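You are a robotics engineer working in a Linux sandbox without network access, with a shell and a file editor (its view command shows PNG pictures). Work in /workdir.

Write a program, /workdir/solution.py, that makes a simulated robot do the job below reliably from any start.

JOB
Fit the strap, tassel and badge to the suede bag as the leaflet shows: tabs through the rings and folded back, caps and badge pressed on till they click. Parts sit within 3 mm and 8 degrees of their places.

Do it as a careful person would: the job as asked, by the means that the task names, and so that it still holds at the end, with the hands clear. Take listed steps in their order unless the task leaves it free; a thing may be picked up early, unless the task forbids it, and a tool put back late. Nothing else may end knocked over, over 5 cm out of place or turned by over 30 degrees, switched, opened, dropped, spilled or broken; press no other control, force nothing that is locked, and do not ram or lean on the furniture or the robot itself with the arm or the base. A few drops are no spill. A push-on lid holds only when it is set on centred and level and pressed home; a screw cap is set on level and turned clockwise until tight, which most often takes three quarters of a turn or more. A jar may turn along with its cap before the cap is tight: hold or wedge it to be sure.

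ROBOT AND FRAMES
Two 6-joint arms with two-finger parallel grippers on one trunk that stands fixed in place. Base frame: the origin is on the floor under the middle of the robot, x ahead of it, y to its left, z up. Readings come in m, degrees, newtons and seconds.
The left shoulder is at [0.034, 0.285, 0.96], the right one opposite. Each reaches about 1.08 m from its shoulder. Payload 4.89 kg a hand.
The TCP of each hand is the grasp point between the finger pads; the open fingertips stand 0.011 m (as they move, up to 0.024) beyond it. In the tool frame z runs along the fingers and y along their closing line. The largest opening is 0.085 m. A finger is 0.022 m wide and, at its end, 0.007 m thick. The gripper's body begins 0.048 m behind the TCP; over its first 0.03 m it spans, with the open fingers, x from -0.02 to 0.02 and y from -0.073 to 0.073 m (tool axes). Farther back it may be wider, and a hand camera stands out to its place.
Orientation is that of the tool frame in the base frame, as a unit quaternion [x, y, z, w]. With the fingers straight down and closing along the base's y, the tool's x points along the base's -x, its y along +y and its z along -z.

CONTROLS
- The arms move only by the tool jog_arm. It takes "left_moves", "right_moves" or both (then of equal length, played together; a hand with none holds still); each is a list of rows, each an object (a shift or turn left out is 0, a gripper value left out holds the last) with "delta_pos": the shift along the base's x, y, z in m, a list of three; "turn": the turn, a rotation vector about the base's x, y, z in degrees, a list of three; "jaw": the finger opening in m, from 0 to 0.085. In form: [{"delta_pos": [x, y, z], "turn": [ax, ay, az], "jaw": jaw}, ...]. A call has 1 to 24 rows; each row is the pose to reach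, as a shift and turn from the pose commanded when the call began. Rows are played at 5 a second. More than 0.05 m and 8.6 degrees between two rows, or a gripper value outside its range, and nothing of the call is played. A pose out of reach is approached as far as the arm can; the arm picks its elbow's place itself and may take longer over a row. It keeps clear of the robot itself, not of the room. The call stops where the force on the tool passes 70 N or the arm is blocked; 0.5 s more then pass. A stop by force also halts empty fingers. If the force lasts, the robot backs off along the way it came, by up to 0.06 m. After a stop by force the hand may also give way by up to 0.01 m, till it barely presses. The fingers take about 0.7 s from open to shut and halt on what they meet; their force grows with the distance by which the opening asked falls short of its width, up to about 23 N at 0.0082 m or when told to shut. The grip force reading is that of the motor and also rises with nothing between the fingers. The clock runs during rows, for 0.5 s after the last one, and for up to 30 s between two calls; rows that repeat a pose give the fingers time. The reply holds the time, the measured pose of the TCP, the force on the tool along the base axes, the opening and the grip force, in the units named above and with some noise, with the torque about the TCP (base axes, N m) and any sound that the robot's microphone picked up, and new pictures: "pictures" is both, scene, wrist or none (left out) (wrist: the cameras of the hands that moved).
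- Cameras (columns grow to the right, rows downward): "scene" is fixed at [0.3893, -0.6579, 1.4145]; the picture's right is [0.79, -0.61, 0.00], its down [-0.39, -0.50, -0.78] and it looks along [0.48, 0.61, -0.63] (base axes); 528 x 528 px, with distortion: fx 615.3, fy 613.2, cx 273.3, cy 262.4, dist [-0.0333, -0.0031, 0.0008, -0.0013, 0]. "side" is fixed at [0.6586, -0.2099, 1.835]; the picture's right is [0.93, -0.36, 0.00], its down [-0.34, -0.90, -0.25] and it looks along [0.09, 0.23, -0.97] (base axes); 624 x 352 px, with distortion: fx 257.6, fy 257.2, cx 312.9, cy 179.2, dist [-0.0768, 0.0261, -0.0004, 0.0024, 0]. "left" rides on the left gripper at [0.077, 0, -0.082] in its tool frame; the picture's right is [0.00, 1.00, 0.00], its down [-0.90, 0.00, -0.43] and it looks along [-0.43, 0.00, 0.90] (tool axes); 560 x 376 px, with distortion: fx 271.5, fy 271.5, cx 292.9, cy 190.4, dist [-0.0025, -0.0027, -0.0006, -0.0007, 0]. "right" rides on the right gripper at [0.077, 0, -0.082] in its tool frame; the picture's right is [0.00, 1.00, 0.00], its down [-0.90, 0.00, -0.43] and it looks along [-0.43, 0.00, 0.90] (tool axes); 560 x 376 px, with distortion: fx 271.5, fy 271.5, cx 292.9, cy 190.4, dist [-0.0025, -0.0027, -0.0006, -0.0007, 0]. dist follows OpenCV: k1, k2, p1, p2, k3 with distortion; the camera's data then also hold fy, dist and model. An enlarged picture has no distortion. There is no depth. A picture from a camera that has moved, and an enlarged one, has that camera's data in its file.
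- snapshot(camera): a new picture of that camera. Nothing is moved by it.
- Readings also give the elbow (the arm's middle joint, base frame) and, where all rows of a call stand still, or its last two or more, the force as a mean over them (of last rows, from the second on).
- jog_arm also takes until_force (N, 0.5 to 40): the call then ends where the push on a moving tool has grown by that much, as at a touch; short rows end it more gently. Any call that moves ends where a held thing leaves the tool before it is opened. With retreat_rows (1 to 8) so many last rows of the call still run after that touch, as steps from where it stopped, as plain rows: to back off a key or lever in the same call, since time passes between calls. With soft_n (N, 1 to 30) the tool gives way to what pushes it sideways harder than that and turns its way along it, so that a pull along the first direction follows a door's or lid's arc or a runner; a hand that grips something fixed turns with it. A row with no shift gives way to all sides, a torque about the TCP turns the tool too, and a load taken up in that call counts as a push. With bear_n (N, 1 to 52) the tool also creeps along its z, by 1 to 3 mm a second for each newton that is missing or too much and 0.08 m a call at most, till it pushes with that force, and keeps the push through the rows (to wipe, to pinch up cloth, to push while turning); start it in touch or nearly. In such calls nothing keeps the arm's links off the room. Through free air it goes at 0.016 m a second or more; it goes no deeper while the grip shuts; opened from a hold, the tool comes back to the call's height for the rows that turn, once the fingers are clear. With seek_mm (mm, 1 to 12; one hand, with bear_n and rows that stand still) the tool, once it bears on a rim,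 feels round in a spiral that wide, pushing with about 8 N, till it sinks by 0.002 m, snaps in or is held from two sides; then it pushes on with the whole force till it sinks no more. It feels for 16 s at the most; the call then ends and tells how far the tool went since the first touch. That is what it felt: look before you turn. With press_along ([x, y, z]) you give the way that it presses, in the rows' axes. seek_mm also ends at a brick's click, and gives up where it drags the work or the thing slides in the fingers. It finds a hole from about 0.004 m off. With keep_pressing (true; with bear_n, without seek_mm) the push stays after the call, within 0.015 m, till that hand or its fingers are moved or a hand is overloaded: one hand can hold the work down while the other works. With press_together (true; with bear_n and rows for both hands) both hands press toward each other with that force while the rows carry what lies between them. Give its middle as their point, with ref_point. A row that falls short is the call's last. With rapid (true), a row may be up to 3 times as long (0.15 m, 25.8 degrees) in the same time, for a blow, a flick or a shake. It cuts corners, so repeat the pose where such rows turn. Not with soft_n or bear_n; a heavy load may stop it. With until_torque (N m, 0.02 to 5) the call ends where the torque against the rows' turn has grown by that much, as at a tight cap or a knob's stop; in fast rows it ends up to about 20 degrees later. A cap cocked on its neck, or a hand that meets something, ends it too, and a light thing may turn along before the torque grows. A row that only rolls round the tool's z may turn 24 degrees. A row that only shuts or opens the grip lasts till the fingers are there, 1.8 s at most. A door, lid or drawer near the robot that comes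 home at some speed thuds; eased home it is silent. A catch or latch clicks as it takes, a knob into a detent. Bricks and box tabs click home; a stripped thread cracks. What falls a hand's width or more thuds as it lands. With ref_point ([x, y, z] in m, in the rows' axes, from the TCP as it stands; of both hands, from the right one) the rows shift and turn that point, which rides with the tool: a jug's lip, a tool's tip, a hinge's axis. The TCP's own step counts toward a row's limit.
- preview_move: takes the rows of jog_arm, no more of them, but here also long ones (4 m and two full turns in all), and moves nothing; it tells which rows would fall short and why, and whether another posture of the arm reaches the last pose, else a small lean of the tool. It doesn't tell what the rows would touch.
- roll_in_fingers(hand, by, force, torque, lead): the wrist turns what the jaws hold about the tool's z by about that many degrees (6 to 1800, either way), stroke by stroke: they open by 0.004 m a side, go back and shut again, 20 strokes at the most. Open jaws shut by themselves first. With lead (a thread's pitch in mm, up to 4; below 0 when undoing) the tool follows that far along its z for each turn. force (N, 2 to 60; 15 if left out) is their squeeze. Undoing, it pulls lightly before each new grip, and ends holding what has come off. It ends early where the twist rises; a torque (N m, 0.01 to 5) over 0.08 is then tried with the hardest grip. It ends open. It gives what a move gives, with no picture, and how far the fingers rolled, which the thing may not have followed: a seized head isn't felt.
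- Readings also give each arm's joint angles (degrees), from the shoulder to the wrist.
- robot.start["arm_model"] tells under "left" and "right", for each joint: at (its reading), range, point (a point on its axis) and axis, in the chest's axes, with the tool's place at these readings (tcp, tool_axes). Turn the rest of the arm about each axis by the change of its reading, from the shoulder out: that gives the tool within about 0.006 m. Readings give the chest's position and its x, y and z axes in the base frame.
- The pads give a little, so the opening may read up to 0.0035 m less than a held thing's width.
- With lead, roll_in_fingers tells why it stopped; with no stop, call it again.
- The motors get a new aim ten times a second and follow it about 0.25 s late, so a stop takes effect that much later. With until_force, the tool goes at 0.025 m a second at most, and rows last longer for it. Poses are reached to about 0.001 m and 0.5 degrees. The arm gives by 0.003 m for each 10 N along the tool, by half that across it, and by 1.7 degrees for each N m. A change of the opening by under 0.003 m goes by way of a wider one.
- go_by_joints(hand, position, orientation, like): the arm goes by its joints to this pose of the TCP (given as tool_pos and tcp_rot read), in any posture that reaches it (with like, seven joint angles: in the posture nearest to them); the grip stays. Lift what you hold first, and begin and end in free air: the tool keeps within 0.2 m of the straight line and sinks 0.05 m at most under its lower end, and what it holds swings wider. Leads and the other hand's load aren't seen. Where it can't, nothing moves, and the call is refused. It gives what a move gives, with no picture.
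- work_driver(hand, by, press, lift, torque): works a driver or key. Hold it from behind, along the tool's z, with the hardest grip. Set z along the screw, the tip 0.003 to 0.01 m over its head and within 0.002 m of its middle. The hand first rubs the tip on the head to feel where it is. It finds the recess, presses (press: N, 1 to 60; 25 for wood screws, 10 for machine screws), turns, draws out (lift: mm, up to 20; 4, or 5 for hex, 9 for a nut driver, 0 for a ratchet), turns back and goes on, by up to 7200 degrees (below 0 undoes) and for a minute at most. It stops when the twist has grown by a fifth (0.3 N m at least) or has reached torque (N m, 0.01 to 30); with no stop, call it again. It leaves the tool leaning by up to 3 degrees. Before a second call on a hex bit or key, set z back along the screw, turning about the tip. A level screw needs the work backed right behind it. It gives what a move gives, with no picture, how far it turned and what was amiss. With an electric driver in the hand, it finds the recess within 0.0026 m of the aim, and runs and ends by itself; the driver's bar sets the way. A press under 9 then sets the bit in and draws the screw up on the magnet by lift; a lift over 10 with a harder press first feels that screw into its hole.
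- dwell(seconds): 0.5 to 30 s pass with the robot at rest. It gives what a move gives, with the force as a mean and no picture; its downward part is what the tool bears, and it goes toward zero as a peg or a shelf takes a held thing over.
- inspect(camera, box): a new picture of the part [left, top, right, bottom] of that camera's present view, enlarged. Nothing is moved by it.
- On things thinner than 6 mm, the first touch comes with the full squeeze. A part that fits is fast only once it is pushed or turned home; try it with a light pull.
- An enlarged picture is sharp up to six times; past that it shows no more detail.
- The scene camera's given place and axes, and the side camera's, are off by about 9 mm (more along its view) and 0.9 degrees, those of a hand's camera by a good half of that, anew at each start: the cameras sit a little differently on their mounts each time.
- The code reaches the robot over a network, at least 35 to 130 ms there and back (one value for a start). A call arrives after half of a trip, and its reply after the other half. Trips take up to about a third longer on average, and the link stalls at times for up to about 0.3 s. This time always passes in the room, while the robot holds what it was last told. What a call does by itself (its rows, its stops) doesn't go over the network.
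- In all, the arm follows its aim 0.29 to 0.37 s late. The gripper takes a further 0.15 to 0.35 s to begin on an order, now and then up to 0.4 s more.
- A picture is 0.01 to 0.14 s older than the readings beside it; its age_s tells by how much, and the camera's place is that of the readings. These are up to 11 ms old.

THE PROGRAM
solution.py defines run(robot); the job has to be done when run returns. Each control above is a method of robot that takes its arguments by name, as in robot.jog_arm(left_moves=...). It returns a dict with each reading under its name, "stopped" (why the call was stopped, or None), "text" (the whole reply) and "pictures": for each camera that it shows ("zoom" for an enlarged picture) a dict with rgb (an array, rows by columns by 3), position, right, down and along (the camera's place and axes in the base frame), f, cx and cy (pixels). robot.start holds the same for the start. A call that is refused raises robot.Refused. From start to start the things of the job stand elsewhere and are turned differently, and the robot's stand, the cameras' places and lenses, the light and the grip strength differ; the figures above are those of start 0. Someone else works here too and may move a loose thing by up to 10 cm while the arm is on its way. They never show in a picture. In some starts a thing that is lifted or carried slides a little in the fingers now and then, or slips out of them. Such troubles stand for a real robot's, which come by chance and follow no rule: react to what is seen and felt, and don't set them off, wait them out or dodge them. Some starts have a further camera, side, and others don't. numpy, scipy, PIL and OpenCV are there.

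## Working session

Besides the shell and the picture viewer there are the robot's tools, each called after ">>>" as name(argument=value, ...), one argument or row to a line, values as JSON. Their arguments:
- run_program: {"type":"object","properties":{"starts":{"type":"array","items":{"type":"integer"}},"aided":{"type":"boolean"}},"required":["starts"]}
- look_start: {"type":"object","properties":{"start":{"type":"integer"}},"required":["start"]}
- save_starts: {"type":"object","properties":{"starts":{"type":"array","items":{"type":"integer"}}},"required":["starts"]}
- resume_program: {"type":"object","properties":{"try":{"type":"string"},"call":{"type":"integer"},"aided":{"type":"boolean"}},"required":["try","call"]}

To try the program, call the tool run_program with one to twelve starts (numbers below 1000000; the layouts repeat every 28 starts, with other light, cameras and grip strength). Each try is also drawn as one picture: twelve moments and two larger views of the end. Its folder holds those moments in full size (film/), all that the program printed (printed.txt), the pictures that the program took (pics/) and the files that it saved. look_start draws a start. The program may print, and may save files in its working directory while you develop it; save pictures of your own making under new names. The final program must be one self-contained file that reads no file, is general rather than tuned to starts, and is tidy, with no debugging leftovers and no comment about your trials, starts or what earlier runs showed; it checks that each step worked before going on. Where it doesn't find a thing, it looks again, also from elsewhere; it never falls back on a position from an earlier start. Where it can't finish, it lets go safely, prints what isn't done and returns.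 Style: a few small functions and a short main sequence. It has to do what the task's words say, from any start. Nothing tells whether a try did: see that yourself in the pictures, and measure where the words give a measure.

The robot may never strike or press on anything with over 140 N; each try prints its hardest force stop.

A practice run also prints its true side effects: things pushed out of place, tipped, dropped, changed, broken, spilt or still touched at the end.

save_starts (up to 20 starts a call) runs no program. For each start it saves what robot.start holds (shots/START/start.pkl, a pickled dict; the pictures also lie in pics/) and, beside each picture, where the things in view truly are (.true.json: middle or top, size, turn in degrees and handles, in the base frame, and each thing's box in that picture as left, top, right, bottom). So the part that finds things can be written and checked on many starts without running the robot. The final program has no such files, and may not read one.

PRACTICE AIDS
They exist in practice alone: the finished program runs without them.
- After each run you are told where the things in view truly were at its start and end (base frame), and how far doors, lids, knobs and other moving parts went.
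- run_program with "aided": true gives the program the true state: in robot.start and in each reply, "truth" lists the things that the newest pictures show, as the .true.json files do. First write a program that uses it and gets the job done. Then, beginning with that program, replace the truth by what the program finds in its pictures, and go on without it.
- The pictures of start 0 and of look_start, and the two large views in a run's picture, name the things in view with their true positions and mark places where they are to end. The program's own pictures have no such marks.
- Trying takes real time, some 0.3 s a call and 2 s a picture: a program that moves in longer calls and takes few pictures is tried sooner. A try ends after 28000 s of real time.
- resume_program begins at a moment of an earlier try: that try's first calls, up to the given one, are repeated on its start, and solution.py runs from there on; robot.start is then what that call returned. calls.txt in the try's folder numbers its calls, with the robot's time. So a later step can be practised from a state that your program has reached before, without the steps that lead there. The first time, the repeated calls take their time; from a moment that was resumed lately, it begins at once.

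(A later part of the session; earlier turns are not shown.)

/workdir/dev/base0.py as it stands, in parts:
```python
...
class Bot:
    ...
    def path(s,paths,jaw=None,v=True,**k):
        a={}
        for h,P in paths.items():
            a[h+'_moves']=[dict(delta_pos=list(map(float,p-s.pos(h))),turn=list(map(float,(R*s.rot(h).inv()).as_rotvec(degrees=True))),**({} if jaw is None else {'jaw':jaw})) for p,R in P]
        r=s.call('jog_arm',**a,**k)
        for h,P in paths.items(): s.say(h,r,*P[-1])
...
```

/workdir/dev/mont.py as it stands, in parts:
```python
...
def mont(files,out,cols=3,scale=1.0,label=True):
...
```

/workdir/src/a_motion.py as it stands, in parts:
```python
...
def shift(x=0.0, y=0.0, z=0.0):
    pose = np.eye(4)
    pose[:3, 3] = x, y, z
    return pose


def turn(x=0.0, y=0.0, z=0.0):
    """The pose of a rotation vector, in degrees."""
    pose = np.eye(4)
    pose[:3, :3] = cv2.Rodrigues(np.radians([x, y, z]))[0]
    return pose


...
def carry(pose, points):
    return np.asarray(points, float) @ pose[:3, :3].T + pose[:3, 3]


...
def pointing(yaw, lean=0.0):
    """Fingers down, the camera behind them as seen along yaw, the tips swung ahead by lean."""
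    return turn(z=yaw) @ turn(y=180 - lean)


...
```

>>> run_program(
  starts=[0,2,4,7,9,10,12,13],
  aided=true,
)

```text
start 0: the program ran to its end; ended at 106 s after 65 calls; force stops 0; side effects: none; picture: runs/012_start0/film.png
truly, at the start (base frame, m): tan suede bag middle [0.793, 0.036, 0.775], turned -171.0 degrees; red tassel middle [0.925, -0.384, 0.752], turned -135.0 degrees; strap ring middle [0.783, 0.494, 0.745], turned 6.0 degrees; strap ring middle [0.791, 0.277, 0.745], turned -19.0 degrees; rivet cap middle [0.724, -0.269, 0.754], turned 6.0 degrees; rivet cap middle [0.772, -0.401, 0.745], turned -120.0 degrees; rivet cap middle [0.95, -0.2, 0.747], turned -92.0 degrees; rivet cap middle [0.947, -0.297, 0.745], turned -61.0 degrees; rivet cap middle [0.695, -0.124, 0.747], turned -175.0 degrees; brass badge middle [0.832, -0.307, 0.761], turned -91.0 degrees; right leather tab middle [0.715, -0.047, 0.831], turned to 0.0 degrees (shut 90.0, open 0.0); middle leather tab middle [0.797, 0.012, 0.821], turned to -0.0 degrees (shut 90.0, open 0.0)
truly, at the end (base frame, m): tan suede bag middle [0.759, 0.077, 0.775], turned -1.0 degrees; red tassel middle [0.925, -0.384, 0.752], turned -135.0 degrees; strap ring middle [0.783, 0.494, 0.745], turned 6.0 degrees; strap ring middle [0.791, 0.277, 0.745], turned -19.0 degrees; rivet cap middle [0.724, -0.269, 0.754], turned 6.0 degrees; rivet cap middle [0.772, -0.401, 0.745], turned -120.0 degrees; rivet cap middle [0.95, -0.2, 0.747], turned -92.0 degrees; rivet cap middle [0.947, -0.297, 0.745], turned -61.0 degrees; rivet cap middle [0.7, -0.125, 0.747], turned -178.0 degrees; brass badge middle [0.832, -0.307, 0.761], turned -91.0 degrees; left leather tab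 middle [0.67, 0.148, 0.831], turned to 0.8 degrees (shut 90.0, open 0.0); middle leather tab middle [0.759, 0.101, 0.821], turned to -0.1 degrees (shut 90.0, open 0.0); right leather tab middle [0.85, 0.145, 0.831], turned to 0.0 degrees (shut 90.0, open 0.0); rivet board middle [0.82, -0.257, 0.749], turned -91.0 degrees
truly, parts that move: right leather tab turns from 90 (shut) to 0 (open) degrees: 0 at the start, 0 to 0 on the way, 0 at the end; middle leather tab turns from 90 (shut) to 0 (open) degrees: -0 at the start, -0.1 to 3.2 on the way, -0.1 at the end; left leather tab turns from 90 (shut) to 0 (open) degrees: 0 at the start, 0 to 0.8 on the way, 0.8 at the end
8 t10.4 l [0.797, 0.012, 0.838] F [-0.6, 3.6, -7.4] w 0.0031
9 t13.5 l [0.8072, 0.0536, 0.846] F [-0.6, 1.5, -15.2] w 0.0048
[0.2, 0.01, -0.39]
10 t16.6 l [0.7596, 0.1006, 0.8423] F [-1.3, 0.7, -16.0] w 0.0047
-171
    tan suede [ -1.    6.1 775. ] -1 0; middle le [ -1.   30.1 821. ] -0.1;
real 128
105.5

start 2: the program ran to its end; ended at 95 s after 63 calls; force stops 0; side effects: none; picture: runs/012_start2/film.png
truly, at the start (base frame, m): tan suede bag middle [0.747, -0.043, 0.775], turned -100.0 degrees; red tassel middle [0.668, -0.437, 0.756], turned 49.0 degrees; strap ring middle [0.698, 0.322, 0.745], turned 19.0 degrees; strap ring middle [0.793, 0.219, 0.745], turned -5.0 degrees; rivet cap middle [0.733, -0.246, 0.745], turned -85.0 degrees; rivet cap middle [0.797, -0.361, 0.754], turned 49.0 degrees; rivet cap middle [0.826, -0.246, 0.745], turned 40.0 degrees; rivet cap middle [0.783, -0.456, 0.754], turned 107.0 degrees; rivet cap middle [0.778, -0.51, 0.754], turned 15.0 degrees; brass badge middle [0.739, -0.459, 0.761], turned -106.0 degrees; rivet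 board middle [0.742, -0.407, 0.749], turned -106.0 degrees; left leather tab middle [0.832, 0.034, 0.831], turned to 0.0 degrees (shut 90.0, open 0.0); middle leather tab middle [0.771, -0.047, 0.821], turned to -0.0 degrees (shut 90.0, open 0.0); looped shoulder strap middle [0.74, 0.402, 0.749], its own corners [[0.705, 0.341, 0.745], [0.782, 0.236, 0.746], [0.806, 0.233, 0.746], [0.682, 0.333, 0.745]], 95% lying open; right leather tab middle [0.802, -0.143, 0.831], turned to 0.0 degrees (shut 90.0, open 0.0)
truly, at the end (base frame, m): tan suede bag middle [0.759, 0.035, 0.775], turned 0.0 degrees; red tassel middle [0.668, -0.437, 0.756], turned 49.0 degrees; strap ring middle [0.698, 0.322, 0.745], turned 19.0 degrees; strap ring middle [0.793, 0.219, 0.745], turned -5.0 degrees; rivet cap middle [0.733, -0.246, 0.745], turned -85.0 degrees; rivet cap middle [0.797, -0.361, 0.754], turned 49.0 degrees; rivet cap middle [0.826, -0.246, 0.745], turned 40.0 degrees; rivet cap middle [0.783, -0.456, 0.754], turned 107.0 degrees; rivet cap middle [0.778, -0.51, 0.754], turned 15.0 degrees; brass badge middle [0.739, -0.459, 0.761], turned -106.0 degrees; left leather tab middle [0.669, 0.105, 0.831], turned to 0.0 degrees (shut 90.0, open 0.0); right leather tab middle [0.849, 0.106, 0.831], turned to 0.0 degrees (shut 90.0, open 0.0); middle leather tab middle [0.759, 0.059, 0.821], turned to 0.4 degrees (shut 90.0, open 0.0); looped shoulder strap middle [0.74, 0.402, 0.749], its own corners [[0.705, 0.341, 0.745], [0.782, 0.236, 0.746], [0.806, 0.233, 0.746], [0.682, 0.333, 0.745]], 95% lying open; rivet board middle [0.742, -0.407, 0.749], turned -106.0 degrees
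truly, parts that move: left leather tab turns from 90 (shut) to 0 (open) degrees: 0 at the start, 0 to 0 on the way, 0 at the end; middle leather tab turns from 90 (shut) to 0 (open) degrees: -0 at the start, -0 to 6.1 on the way, 0.4 at the end; right leather tab turns from 90 (shut) to 0 (open) degrees: 0 at the start, 0 to 0 on the way, 0 at the end
8 t8.7 r [0.7713, -0.0479, 0.8361] F [-1.7, -1.6, -15.7] w 0.0029
9 t11.7 r [0.7761, 0.0119, 0.8499] F [-1.0, 0.7, -16.5] w 0.0029
[-0.01, -0.02, -0.2]
10 t14.8 r [0.7592, 0.0603, 0.8432] F [-0.9, 0.3, -15.9] w 0.0029
-100
    tan suede [ -1.   5. 775.] 0 0; middle le [ -1.  29. 821.] 0.4;
real 108
95.0

start 4: the program ran to its end; ended at 93 s after 61 calls; force stops 0; side effects: none; picture: runs/012_start4/film.png
truly, at the start (base frame, m): tan suede bag middle [0.774, 0.112, 0.775], turned 1.0 degrees; red tassel middle [0.747, -0.113, 0.747], turned -133.0 degrees; strap ring middle [0.811, 0.607, 0.745], turned 141.0 degrees; strap ring middle [0.663, 0.403, 0.756], turned 120.0 degrees; rivet cap middle [0.997, -0.236, 0.745], turned -175.0 degrees; rivet cap middle [0.925, -0.173, 0.745], turned 19.0 degrees; rivet cap middle [0.961, -0.252, 0.745], turned 80.0 degrees; rivet cap middle [0.756, -0.386, 0.745], turned -146.0 degrees; rivet cap middle [0.911, -0.059, 0.745], turned 171.0 degrees; brass badge middle [0.805, -0.318, 0.761], turned -91.0 degrees; left leather tab middle [0.683, 0.181, 0.831], turned to 0.0 degrees (shut 90.0, open 0.0); middle leather tab middle [0.773, 0.136, 0.821], turned to -0.0 degrees (shut 90.0, open 0.0); right leather tab middle [0.863, 0.184, 0.831], turned to 0.0 degrees (shut 90.0, open 0.0); looped shoulder strap middle [0.767, 0.452, 0.754],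 its own corners [[0.792, 0.602, 0.745], [0.67, 0.416, 0.743], [0.668, 0.42, 0.766], [0.811, 0.587, 0.746]], 67% lying open
truly, at the end (base frame, m): tan suede bag middle [0.76, 0.144, 0.775], turned 0.0 degrees; red tassel middle [0.747, -0.113, 0.747], turned -133.0 degrees; strap ring middle [0.811, 0.607, 0.745], turned 141.0 degrees; strap ring middle [0.663, 0.403, 0.756], turned 120.0 degrees; rivet cap middle [0.997, -0.236, 0.745], turned -175.0 degrees; rivet cap middle [0.925, -0.173, 0.745], turned 19.0 degrees; rivet cap middle [0.961, -0.252, 0.745], turned 80.0 degrees; rivet cap middle [0.756, -0.386, 0.745], turned -146.0 degrees; rivet cap middle [0.911, -0.059, 0.745], turned 171.0 degrees; brass badge middle [0.805, -0.318, 0.761], turned -91.0 degrees; left leather tab middle [0.67, 0.215, 0.831], turned to 0.0 degrees (shut 90.0, open 0.0); middle leather tab middle [0.76, 0.168, 0.821], turned to -0.3 degrees (shut 90.0, open 0.0); right leather tab middle [0.85, 0.214, 0.831], turned to 0.0 degrees (shut 90.0, open 0.0); rivet board middle [0.794, -0.268, 0.749], turned -91.0 degrees; looped shoulder strap middle [0.767, 0.452, 0.754], its own corners [[0.792, 0.602, 0.745], [0.67, 0.416, 0.743], [0.668, 0.42, 0.766], [0.811, 0.587, 0.746]], 67% lying open
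truly, parts that move: left leather tab turns from 90 (shut) to 0 (open) degrees: 0 at the start, 0 to 0 on the way, 0 at the end; middle leather tab turns from 90 (shut) to 0 (open) degrees: -0 at the start, -0.3 to 4.3 on the way, -0.3 at the end; right leather tab turns from 90 (shut) to 0 (open) degrees: 0 at the start, 0 to 0 on the way, 0 at the end
8 t6.9 l [0.7733, 0.1386, 0.8371] F [-0.5, -0.7, -15.5] w 0.003
9 t10.0 l [0.7687, 0.1517, 0.8434] F [0.8, -1.7, -16.4] w 0.0033
[-0.03, -0.08, 0.11]
10 t13.0 l [0.7597, 0.1665, 0.8427] F [-0.1, -0.3, -15.8] w 0.0033
1
    tan suede [  0.   7. 775.] 0 0; middle le [  0.  31. 821.] -0.3;
real 104
92.7

start 7: the program ran to its end; ended at 101 s after 61 calls; force stops 0; side effects: none; picture: runs/012_start7/film.png
truly, at the start (base frame, m): tan suede bag middle [0.9, -0.088, 0.775], turned 94.0 degrees; red tassel middle [0.671, -0.134, 0.747], turned -161.0 degrees; strap ring middle [0.686, 0.378, 0.745], turned 9.0 degrees; strap ring middle [0.764, 0.318, 0.745], turned 122.0 degrees; rivet cap middle [0.744, -0.247, 0.745], turned -30.0 degrees; rivet cap middle [0.97, -0.278, 0.745], turned 150.0 degrees; rivet cap middle [0.745, -0.145, 0.745], turned 176.0 degrees; rivet cap middle [0.998, -0.4, 0.745], turned 59.0 degrees; rivet cap middle [0.851, -0.369, 0.754], turned 97.0 degrees; brass badge middle [0.798, -0.465, 0.761], turned -99.0 degrees; looped shoulder strap middle [0.643, 0.303, 0.766], its own corners [[0.695, 0.395, 0.745], [0.757, 0.3, 0.745], [0.744, 0.32, 0.745], [0.672, 0.392, 0.745]], 100% lying open; right leather tab middle [0.823, -0.003, 0.831], turned to 0.0 degrees (shut 90.0, open 0.0); left leather tab middle [0.837, -0.183, 0.831], turned to 0.0 degrees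 (shut 90.0, open 0.0); rivet board middle [0.795, -0.414, 0.749], turned -99.0 degrees; middle leather tab middle [0.876, -0.089, 0.821], turned to -0.0 degrees (shut 90.0, open 0.0)
truly, at the end (base frame, m): tan suede bag middle [0.759, 0.036, 0.775], turned 0.0 degrees; red tassel middle [0.662, -0.135, 0.747], turned -141.0 degrees; strap ring middle [0.686, 0.378, 0.745], turned 9.0 degrees; strap ring middle [0.764, 0.318, 0.745], turned 122.0 degrees; rivet cap middle [0.744, -0.247, 0.745], turned -30.0 degrees; rivet cap middle [0.97, -0.278, 0.745], turned 150.0 degrees; rivet cap middle [0.712, -0.155, 0.745], turned -122.0 degrees; rivet cap middle [0.998, -0.4, 0.745], turned 59.0 degrees; rivet cap middle [0.851, -0.369, 0.754], turned 97.0 degrees; brass badge middle [0.798, -0.465, 0.761], turned -99.0 degrees; left leather tab middle [0.669, 0.106, 0.831], turned to 0.0 degrees (shut 90.0, open 0.0); looped shoulder strap middle [0.643, 0.303, 0.766], its own corners [[0.695, 0.395, 0.745], [0.757, 0.3, 0.745], [0.744, 0.32, 0.745], [0.672, 0.392, 0.745]], 100% lying open; right leather tab middle [0.849, 0.107, 0.831], turned to 0.0 degrees (shut 90.0, open 0.0); middle leather tab middle [0.759, 0.06, 0.821], turned to 0.1 degrees (shut 90.0, open 0.0); rivet board middle [0.795, -0.414, 0.749], turned -99.0 degrees
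truly, parts that move: right leather tab turns from 90 (shut) to 0 (open) degrees: 0 at the start, 0 to 0 on the way, 0 at the end; left leather tab turns from 90 (shut) to 0 (open) degrees: 0 at the start, 0 to 0 on the way, 0 at the end; middle leather tab turns from 90 (shut) to 0 (open) degrees: -0 at the start, -0.1 to 5.4 on the way, 0.1 at the end
8 t8.8 r [0.875, -0.0894, 0.8364] F [4.5, 1.5, -9.4] w 0.0027
9 t12.0 r [0.8147, -0.0123, 0.849] F [0.3, 0.9, -15.5] w 0.0027
[-0.13, 0.09, 0.21]
10 t15.2 r [0.7598, 0.0601, 0.8431] F [1.6, 0.3, -16.1] w 0.0027
94
    tan suede [ -1.   6. 775.] 0 0; middle le [ -1.  30. 821.] 0.1;
real 125
101.3

start 9: the program ran to its end; ended at 97 s after 61 calls; force stops 0; side effects: none; picture: runs/012_start9/film.png
truly, at the start (base frame, m): tan suede bag middle [0.858, -0.072, 0.775], turned -151.0 degrees; red tassel middle [0.723, -0.536, 0.756], turned -112.0 degrees; strap ring middle [0.649, 0.312, 0.746], turned -73.0 degrees; strap ring middle [0.676, 0.252, 0.745], turned 84.0 degrees; rivet cap middle [0.683, -0.422, 0.754], turned -62.0 degrees; rivet cap middle [0.852, -0.368, 0.754], turned -175.0 degrees; rivet cap middle [0.967, -0.335, 0.745], turned 140.0 degrees; rivet cap middle [0.694, -0.303, 0.745], turned 96.0 degrees; rivet cap middle [0.822, -0.299, 0.745], turned -156.0 degrees; brass badge middle [0.825, -0.489, 0.761], turned -81.0 degrees; right leather tab middle [0.813, -0.177, 0.831], turned to 0.0 degrees (shut 90.0, open 0.0); rivet board middle [0.805, -0.441, 0.749], turned -81.0 degrees; looped shoulder strap middle [0.594, 0.273, 0.657], its own corners [[0.637, 0.296, 0.746], [0.659, 0.241, 0.745], [0.661, 0.265, 0.746], [0.63, 0.318, 0.746]], 55% lying open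; middle leather tab middle [0.87, -0.093, 0.821], turned to -0.0 degrees (shut 90.0, open 0.0)
truly, at the end (base frame, m): tan suede bag middle [0.762, 0.037, 0.775], turned 0.0 degrees; red tassel middle [0.723, -0.536, 0.756], turned -112.0 degrees; strap ring middle [0.649, 0.312, 0.746], turned -73.0 degrees; strap ring middle [0.676, 0.252, 0.745], turned 84.0 degrees; rivet cap middle [0.683, -0.422, 0.754], turned -62.0 degrees; rivet cap middle [0.852, -0.368, 0.754], turned -175.0 degrees; rivet cap middle [0.967, -0.335, 0.745], turned 140.0 degrees; rivet cap middle [0.694, -0.303, 0.745], turned 96.0 degrees; rivet cap middle [0.822, -0.299, 0.745], turned -156.0 degrees; brass badge middle [0.825, -0.489, 0.761], turned -81.0 degrees; left leather tab middle [0.672, 0.108, 0.831], turned to 0.1 degrees (shut 90.0, open 0.0); right leather tab middle [0.852, 0.108, 0.831], turned to -0.0 degrees (shut 90.0, open 0.0); middle leather tab middle [0.762, 0.061, 0.821], turned to -2.1 degrees (shut 90.0, open 0.0); rivet board middle [0.805, -0.441, 0.749], turned -81.0 degrees
truly, parts that move: right leather tab turns from 90 (shut) to 0 (open) degrees: 0 at the start, 0 to 0 on the way, -0 at the end; middle leather tab turns from 90 (shut) to 0 (open) degrees: -0 at the start, -2.1 to 7.5 on the way, -2.1 at the end; left leather tab turns from 90 (shut) to 0 (open) degrees: 0 at the start, 0 to 0.2 on the way, 0.1 at the end
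8 t8.2 r [0.87, -0.0931, 0.8355] F [-1.5, 1.9, -16.0] w 0.0031
9 t11.3 r [0.8384, -0.0148, 0.8496] F [-0.9, 1.9, -17.1] w 0.0034
[-0.14, -0.03, -0.21]
10 t14.4 r [0.7599, 0.0572, 0.8425] F [-0.5, 0.2, -15.8] w 0.0034
-151
    tan suede [  2.   7. 775.] 0 0; middle le [  2.  31. 821.] -2.1;
real 110
97.4

start 10: the program ran to its end; ended at 98 s after 61 calls; force stops 0; side effects: none; picture: runs/012_start10/film.png
truly, at the start (base frame, m): tan suede bag middle [0.766, -0.098, 0.775], turned -90.0 degrees; red tassel middle [0.633, -0.485, 0.758], turned 76.0 degrees; strap ring middle [0.718, 0.325, 0.745], turned -139.0 degrees; strap ring middle [0.709, 0.167, 0.745], turned 171.0 degrees; rivet cap middle [0.905, -0.325, 0.745], turned -65.0 degrees; rivet cap middle [0.858, -0.546, 0.745], turned 155.0 degrees; rivet cap middle [0.824, -0.278, 0.745], turned -102.0 degrees; rivet cap middle [0.865, -0.505, 0.754], turned -115.0 degrees; rivet cap middle [0.924, -0.262, 0.745], turned -114.0 degrees; brass badge middle [0.761, -0.459, 0.761], turned -91.0 degrees; rivet board middle [0.75, -0.409, 0.749], turned -91.0 degrees; right leather tab middle [0.836, -0.189, 0.831], turned to 0.0 degrees (shut 90.0, open 0.0); looped shoulder strap middle [0.778, 0.148, 0.758], its own corners [[0.719, 0.305, 0.745], [0.719, 0.149, 0.745], [0.695, 0.153, 0.746], [0.737, 0.321, 0.745]], 96% lying open; left leather tab middle [0.837, -0.009, 0.831], turned to 0.0 degrees (shut 90.0, open 0.0); middle leather tab middle [0.791, -0.098, 0.821], turned to -0.0 degrees (shut 90.0, open 0.0)
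truly, at the end (base frame, m): tan suede bag middle [0.76, 0.037, 0.776], turned 0.0 degrees; red tassel middle [0.633, -0.485, 0.758], turned 76.0 degrees; strap ring middle [0.703, 0.313, 0.756], turned 68.0 degrees; strap ring middle [0.709, 0.17, 0.745], turned 137.0 degrees; rivet cap middle [0.905, -0.325, 0.745], turned -65.0 degrees; rivet cap middle [0.858, -0.546, 0.745], turned 155.0 degrees; rivet cap middle [0.824, -0.278, 0.745], turned -102.0 degrees; rivet cap middle [0.865, -0.505, 0.754], turned -115.0 degrees; rivet cap middle [0.924, -0.262, 0.745], turned -114.0 degrees; brass badge middle [0.761, -0.459, 0.761], turned -91.0 degrees; left leather tab middle [0.669, 0.107, 0.833], turned to 0.0 degrees (shut 90.0, open 0.0); right leather tab middle [0.849, 0.108, 0.831], turned to 0.0 degrees (shut 90.0, open 0.0); middle leather tab middle [0.76, 0.061, 0.822], turned to -0.0 degrees (shut 90.0, open 0.0); looped shoulder strap middle [0.649, 0.145, 0.749], its own corners [[0.712, 0.301, 0.743], [0.707, 0.15, 0.746], [0.689, 0.166, 0.746], [0.71, 0.297, 0.767]], 100% lying open; rivet board middle [0.75, -0.409, 0.749], turned -91.0 degrees
truly, parts that move: right leather tab turns from 90 (shut) to 0 (open) degrees: 0 at the start, 0 to 0 on the way, 0 at the end; left leather tab turns from 90 (shut) to 0 (open) degrees: 0 at the start, 0 to 0 on the way, 0 at the end; middle leather tab turns from 90 (shut) to 0 (open) degrees: -0 at the start, -0.7 to 6.7 on the way, -0 at the end
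8 t8.9 r [0.7897, -0.0978, 0.8365] F [-1.5, 0.0, -16.0] w 0.0027
9 t12.1 r [0.7826, -0.0147, 0.8491] F [0.7, 0.3, -15.9] w 0.0033
[0.12, 0.21, -0.17]
10 t15.4 r [0.76, 0.0607, 0.8436] F [0.1, -0.2, -15.4] w 0.0033
-90
    tan suede [  0.   7. 776.] 0 0; middle le [  0.  31. 822.] -0.0;
real 123
97.6

start 12: the program ran to its end; ended at 105 s after 65 calls; force stops 0; side effects: none; picture: runs/012_start12/film.png
truly, at the start (base frame, m): tan suede bag middle [0.838, -0.017, 0.775], turned 106.0 degrees; red tassel middle [0.865, -0.317, 0.753], turned -89.0 degrees; strap ring middle [0.788, 0.459, 0.745], turned -117.0 degrees; strap ring middle [0.695, 0.254, 0.745], turned -101.0 degrees; rivet cap middle [0.747, -0.209, 0.747], turned -158.0 degrees; rivet cap middle [0.779, -0.409, 0.754], turned 143.0 degrees; rivet cap middle [0.641, -0.318, 0.754], turned -14.0 degrees; rivet cap middle [0.695, -0.289, 0.754], turned 33.0 degrees; rivet cap middle [0.814, -0.435, 0.745], turned -97.0 degrees; brass badge middle [0.733, -0.367, 0.761], turned -88.0 degrees; right leather tab middle [0.745, 0.05, 0.831], turned to 0.0 degrees (shut 90.0, open 0.0); rivet board middle [0.72, -0.318, 0.749], turned -88.0 degrees; left leather tab middle [0.794, -0.123, 0.831], turned to 0.0 degrees (shut 90.0, open 0.0); middle leather tab middle [0.814, -0.024, 0.821], turned to -0.0 degrees (shut 90.0, open 0.0)
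truly, at the end (base frame, m): tan suede bag middle [0.761, 0.036, 0.775], turned 0.0 degrees; red tassel middle [0.865, -0.317, 0.753], turned -89.0 degrees; strap ring middle [0.788, 0.459, 0.745], turned -117.0 degrees; strap ring middle [0.695, 0.254, 0.745], turned -101.0 degrees; rivet cap middle [0.747, -0.209, 0.747], turned -158.0 degrees; rivet cap middle [0.779, -0.409, 0.754], turned 143.0 degrees; rivet cap middle [0.641, -0.318, 0.754], turned -14.0 degrees; rivet cap middle [0.695, -0.289, 0.754], turned 33.0 degrees; rivet cap middle [0.814, -0.435, 0.745], turned -97.0 degrees; brass badge middle [0.733, -0.367, 0.761], turned -88.0 degrees; left leather tab middle [0.671, 0.107, 0.831], turned to 0.0 degrees (shut 90.0, open 0.0); rivet board middle [0.72, -0.318, 0.749], turned -88.0 degrees; right leather tab middle [0.851, 0.106, 0.831], turned to 0.0 degrees (shut 90.0, open 0.0); middle leather tab middle [0.761, 0.061, 0.821], turned to -0.2 degrees (shut 90.0, open 0.0); looped shoulder strap middle [0.868, 0.311, 0.749], its own corners [[0.796, 0.442, 0.746], [0.713, 0.263, 0.746], [0.708, 0.239, 0.746], [0.807, 0.463, 0.746]], 94% lying open
truly, parts that move: right leather tab turns from 90 (shut) to 0 (open) degrees: 0 at the start, 0 to 0 on the way, 0 at the end; left leather tab turns from 90 (shut) to 0 (open) degrees: 0 at the start, 0 to 0 on the way, 0 at the end; middle leather tab turns from 90 (shut) to 0 (open) degrees: -0 at the start, -0.2 to 6.7 on the way, -0.2 at the end
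8 t9.1 r [0.8131, -0.0239, 0.8353] F [1.1, -0.2, -16.0] w 0.0032
9 t12.3 r [0.7796, 0.0235, 0.8493] F [0.3, 0.8, -14.8] w 0.0032
[0.1, -0.05, 0.26]
10 t15.4 r [0.7598, 0.0607, 0.8432] F [1.8, 0.2, -15.8] w 0.0036
106
    tan suede [  1.   6. 775.] 0 0; middle le [  1.  31. 821.] -0.2;
real 128
104.5

start 13: the program ran to its end; ended at 99 s after 63 calls; force stops 0; side effects: none; picture: runs/012_start13/film.png
truly, at the start (base frame, m): tan suede bag middle [0.779, -0.132, 0.775], turned -5.0 degrees; red tassel middle [0.613, -0.495, 0.747], turned -143.0 degrees; strap ring middle [0.744, 0.265, 0.745], turned -111.0 degrees; strap ring middle [0.63, 0.175, 0.756], turned 17.0 degrees; rivet cap middle [0.915, -0.53, 0.745], turned -114.0 degrees; rivet cap middle [0.77, -0.665, 0.745], turned -9.0 degrees; rivet cap middle [0.843, -0.385, 0.745], turned 152.0 degrees; rivet cap middle [0.631, -0.57, 0.745], turned -67.0 degrees; rivet cap middle [0.749, -0.453, 0.754], turned -9.0 degrees; brass badge middle [0.78, -0.57, 0.761], turned -90.0 degrees; left leather tab middle [0.695, -0.054, 0.831], turned to 0.0 degrees (shut 90.0, open 0.0); middle leather tab middle [0.781, -0.107, 0.821], turned to -0.0 degrees (shut 90.0, open 0.0); rivet board middle [0.768, -0.52, 0.749], turned -90.0 degrees; looped shoulder strap middle [0.78, 0.147, 0.749], its own corners [[0.755, 0.248, 0.745], [0.625, 0.158, 0.766], [0.631, 0.16, 0.743], [0.764, 0.27, 0.745]], 91% lying open; right leather tab middle [0.875, -0.069, 0.831], turned to 0.0 degrees (shut 90.0, open 0.0)
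truly, at the end (base frame, m): tan suede bag middle [0.759, 0.036, 0.776], turned 0.0 degrees; red tassel middle [0.613, -0.495, 0.747], turned -143.0 degrees; strap ring middle [0.743, 0.266, 0.745], turned -101.0 degrees; strap ring middle [0.563, 0.152, 0.745], turned -102.0 degrees; rivet cap middle [0.915, -0.53, 0.745], turned -114.0 degrees; rivet cap middle [0.77, -0.665, 0.745], turned -9.0 degrees; rivet cap middle [0.843, -0.385, 0.745], turned 152.0 degrees; rivet cap middle [0.631, -0.57, 0.745], turned -67.0 degrees; rivet cap middle [0.749, -0.453, 0.754], turned -9.0 degrees; brass badge middle [0.78, -0.57, 0.761], turned -90.0 degrees; left leather tab middle [0.669, 0.106, 0.833], turned to 0.0 degrees (shut 90.0, open 0.0); right leather tab middle [0.849, 0.106, 0.833], turned to 0.0 degrees (shut 90.0, open 0.0); middle leather tab middle [0.759, 0.061, 0.823], turned to 0.4 degrees (shut 90.0, open 0.0); looped shoulder strap middle [0.776, 0.173, 0.746], its own corners [[0.757, 0.251, 0.745], [0.581, 0.16, 0.746], [0.576, 0.137, 0.746], [0.761, 0.275, 0.745]], 100% lying open
truly, parts that move: left leather tab turns from 90 (shut) to 0 (open) degrees: 0 at the start, 0 to 0 on the way, 0 at the end; middle leather tab turns from 90 (shut) to 0 (open) degrees: -0 at the start, -0.1 to 6.7 on the way, 0.4 at the end; right leather tab turns from 90 (shut) to 0 (open) degrees: 0 at the start, 0 to 0 on the way, 0 at the end
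8 t7.5 r [0.7808, -0.1078, 0.8369] F [0.1, -0.8, -16.1] w 0.0033
9 t10.6 r [0.771, -0.026, 0.8497] F [0.3, -1.1, -17.1] w 0.0027
[-0.02, 0.05, 0.02]
10 t13.7 r [0.761, 0.0597, 0.8431] F [-0.7, -0.8, -16.4] w 0.0027
-5
    tan suede [ -1.   6. 776.] 0 1; middle le [ -1.  31. 823.] 0.4;
real 128
98.5
```

```bash
cd /workdir
python - <<'E'
import pickle,sys
sys.path.insert(0,'dev'); from mont import mont
fs=[]
for s in (0,2,4,7,9,10,12,13):
    L=pickle.load(open(f'runs/012_start{s}/log.pkl','rb'))
    fs+=[f"runs/012_start{s}/pics/{e['n']:03d}_zoom.png" for e in L if e['tag']=='survey0']
mont(fs,'v/a.png',4,0.8)
E
```

```text
(no output)
```

View /workdir/v/a.png

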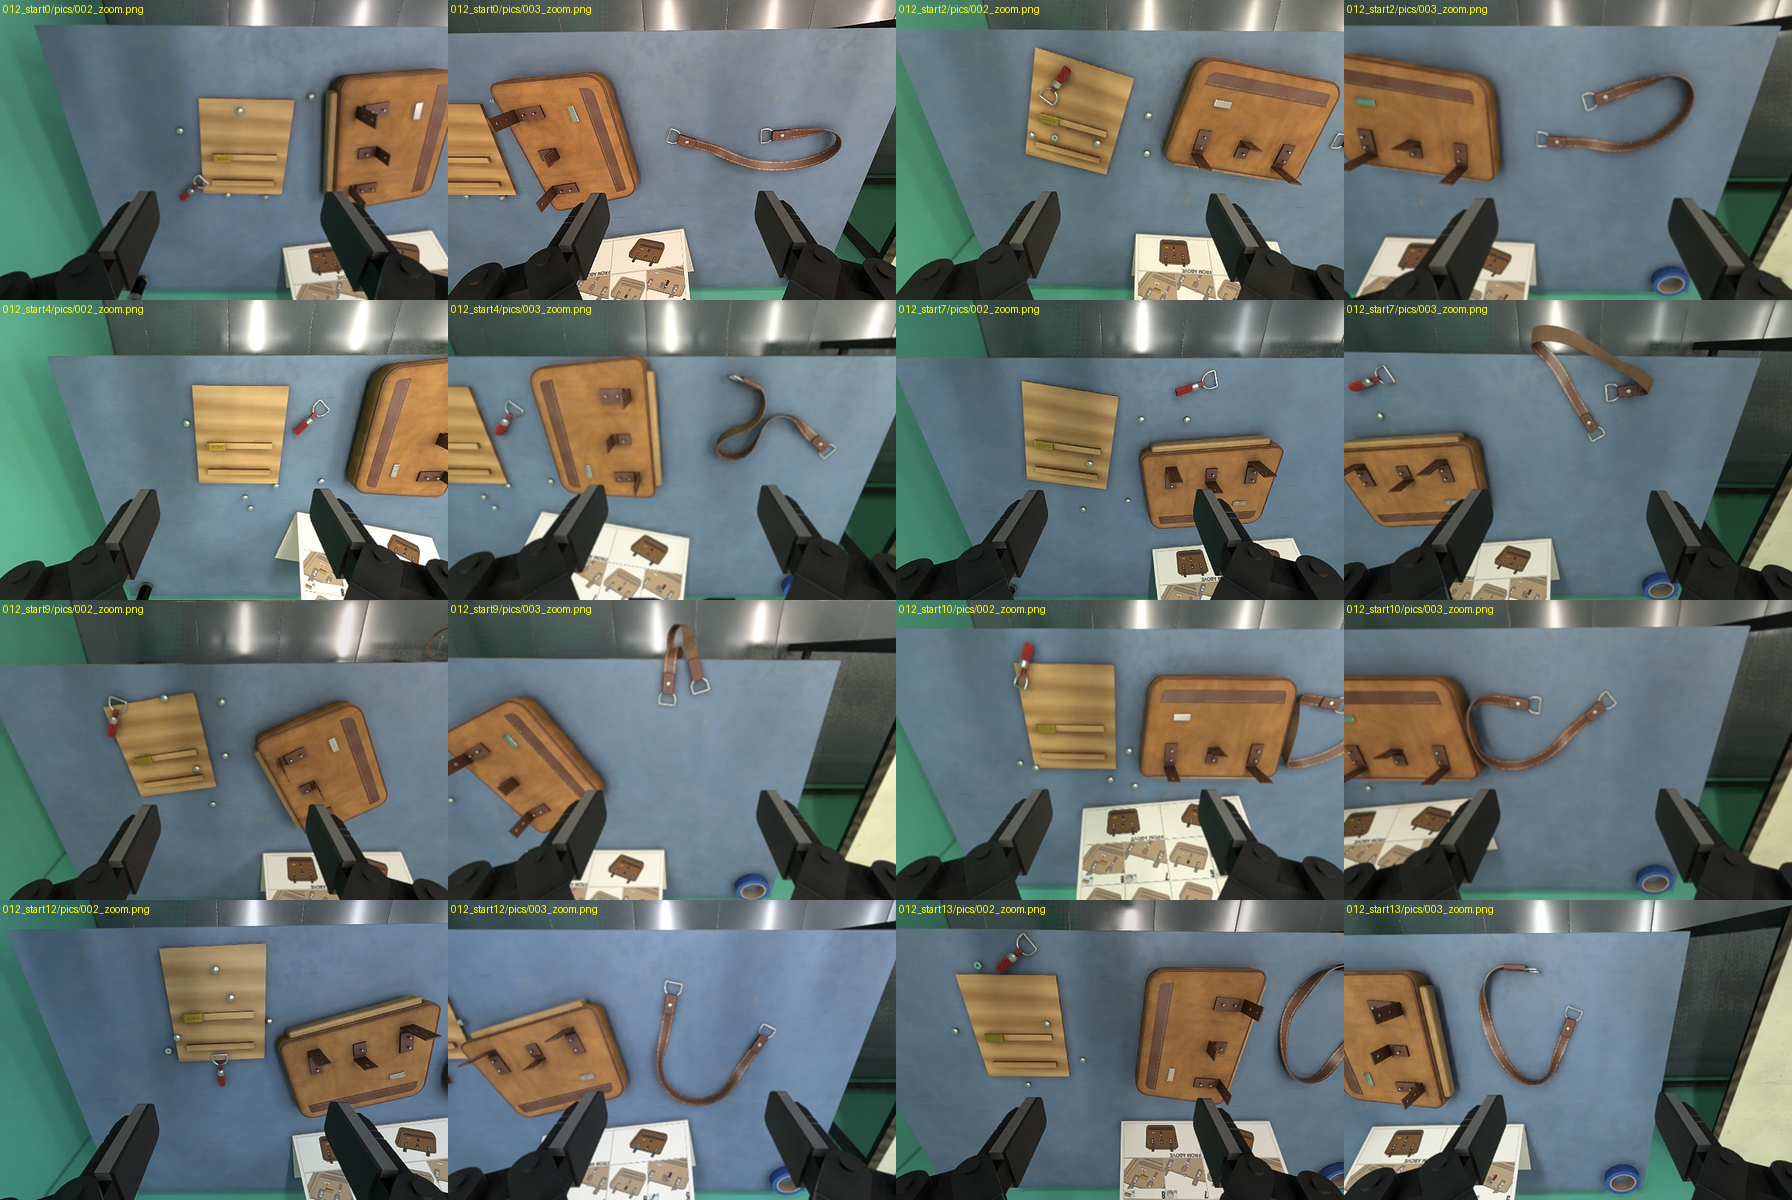

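```bash
cd /workdir && cat > dev/data.py <<'E'
import pickle,cv2,numpy as np,glob,sys,time
sys.path.insert(0,'/workdir/dev'); from mont import mont
np.set_printoptions(precision=4,suppress=True,linewidth=200)
def load(run):
    L=pickle.load(open(f'/workdir/runs/{run}/log.pkl','rb'))
    for e in L:
        for c,p in e['pictures'].items():
            if 'rgb' not in p: p['rgb']=cv2.imread(f"/workdir/runs/{run}/pics/{e['n']:03d}_{c}.png")[...,::-1].copy()
    return L
def lib():
    g={}
    for f in sorted(glob.glob('/workdir/src/*.py')): exec(compile(open(f).read(),f,'exec'),g)
    return g
S12=(0,2,4,7,9,10,12,13)
E
python - <<'E'
import sys; sys.path.insert(0,'dev')
from data import *
globals().update(lib())
out={}
for s in S12:
    L=load(f'012_start{s}')
    for e in L:
        p=e['pictures'].get('zoom')
        if p is None or e['tag']=='survey0': continue
        lg=np.log(cv2.blur(p['rgb'].astype(np.float32),(3,3))+6)
        F=np.dstack([lg[...,0]-lg[...,2],lg[...,1]-(lg[...,0]+lg[...,2])/2,lg.mean(2)])
        m=(F[...,0]<-0.2)&(np.abs(F[...,1])<0.12)&(F[...,2]>4.2)
        if m.mean()>0.05: out.setdefault('table',[]).append(np.median(F[m],0))
        R=np.array([p['right'],p['down'],p['along']])
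        def at(n,P):
            x=R@(P-p['position']); u,v=p['cx']+p['f']*x[0]/x[2],p['cy']+p['f']*x[1]/x[2]
            if 0<u<559 and 0<v<375 and x[1]/x[2]<0.15 and x[2]>0: out.setdefault(n,[]).append(F[int(v),int(u)])
        for t in e['truth']:
            if 'yaw' not in t: continue
            T=shift(*t['centre'])@turn(z=t['yaw']); near=isinstance(e['tag'],tuple)
            if 'bag' in t['name'] and e['tag']=='cal': at('suede',carry(T,[-.05,-.03,.021])); at('stripe',carry(T,[0,-.085,.021])); at('base',carry(T,[0.09,.038,.026]))
            if 'board' in t['name'] and not near: at('wood',carry(T,[0,-.04,0]))
            if near and t['name']==e['tag'][0] and t['tilt']<5:
                if 'ring' in t['name']: at('leather',carry(T,[0,.028,.005]))
                if 'tassel' in t['name']: at('red',carry(T,[0,.03,.005]))
                if 'badge' in t['name']: at('brass',carry(T,[0.012,0.004,.003]))
for k,v in out.items(): print(k,len(v),*[np.percentile(np.array(v)[:,i],[3,15,50,85,97]).round(2) for i in range(3)])
E
```

```text
[ WARN:0@0.368] global loadsave.cpp:275 findDecoder imread_('/workdir/runs/012_start0/pics/005_zoom.png'): can't open/read file: check file path/integrity
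Traceback (most recent call last):
  File "<stdin>", line 6, in <module>
  File "/workdir/dev/data.py", line 8, in load
    if 'rgb' not in p: p['rgb']=cv2.imread(f"/workdir/runs/{run}/pics/{e['n']:03d}_{c}.png")[...,::-1].copy()
                                ~~~~~~~~~~~~~~~~~~~~~~~~~~~~~~~~~~~~~~~~~~~~~~~~~~~~~~~~~~~~^^^^^^^^^^
TypeError: 'NoneType' object is not subscriptable
```

```bash
cd /workdir && python - <<'E'
import sys; sys.path.insert(0,'dev')
from data import *
ims=[]
for s in S12:
    for e in load(f'012_start{s}'):
        if isinstance(e['tag'],tuple) and 'cap' in e['tag'][0]: ims.append(e['pictures']['zoom']['rgb'][68:308,160:400])
mont(ims,'v/a.png',8,0.9)
ims=[]
for s in S12:
    for e in load(f'012_start{s}'):
        if isinstance(e['tag'],tuple) and ('ring' in e['tag'][0] and s in (4,7,9,10) or 'tass' in e['tag'][0] and s in (0,2,10,12)): ims.append(e['pictures']['zoom']['rgb'][:,80:480])
mont(ims,'v/b.png',6,0.7)
E
```

```text
[ WARN:0@0.065] global loadsave.cpp:275 findDecoder imread_('/workdir/runs/012_start0/pics/005_zoom.png'): can't open/read file: check file path/integrity
Traceback (most recent call last):
  File "<stdin>", line 5, in <module>
  File "/workdir/dev/data.py", line 8, in load
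    if 'rgb' not in p: p['rgb']=cv2.imread(f"/workdir/runs/{run}/pics/{e['n']:03d}_{c}.png")[...,::-1].copy()
                                ~~~~~~~~~~~~~~~~~~~~~~~~~~~~~~~~~~~~~~~~~~~~~~~~~~~~~~~~~~~~^^^^^^^^^^
TypeError: 'NoneType' object is not subscriptable
```

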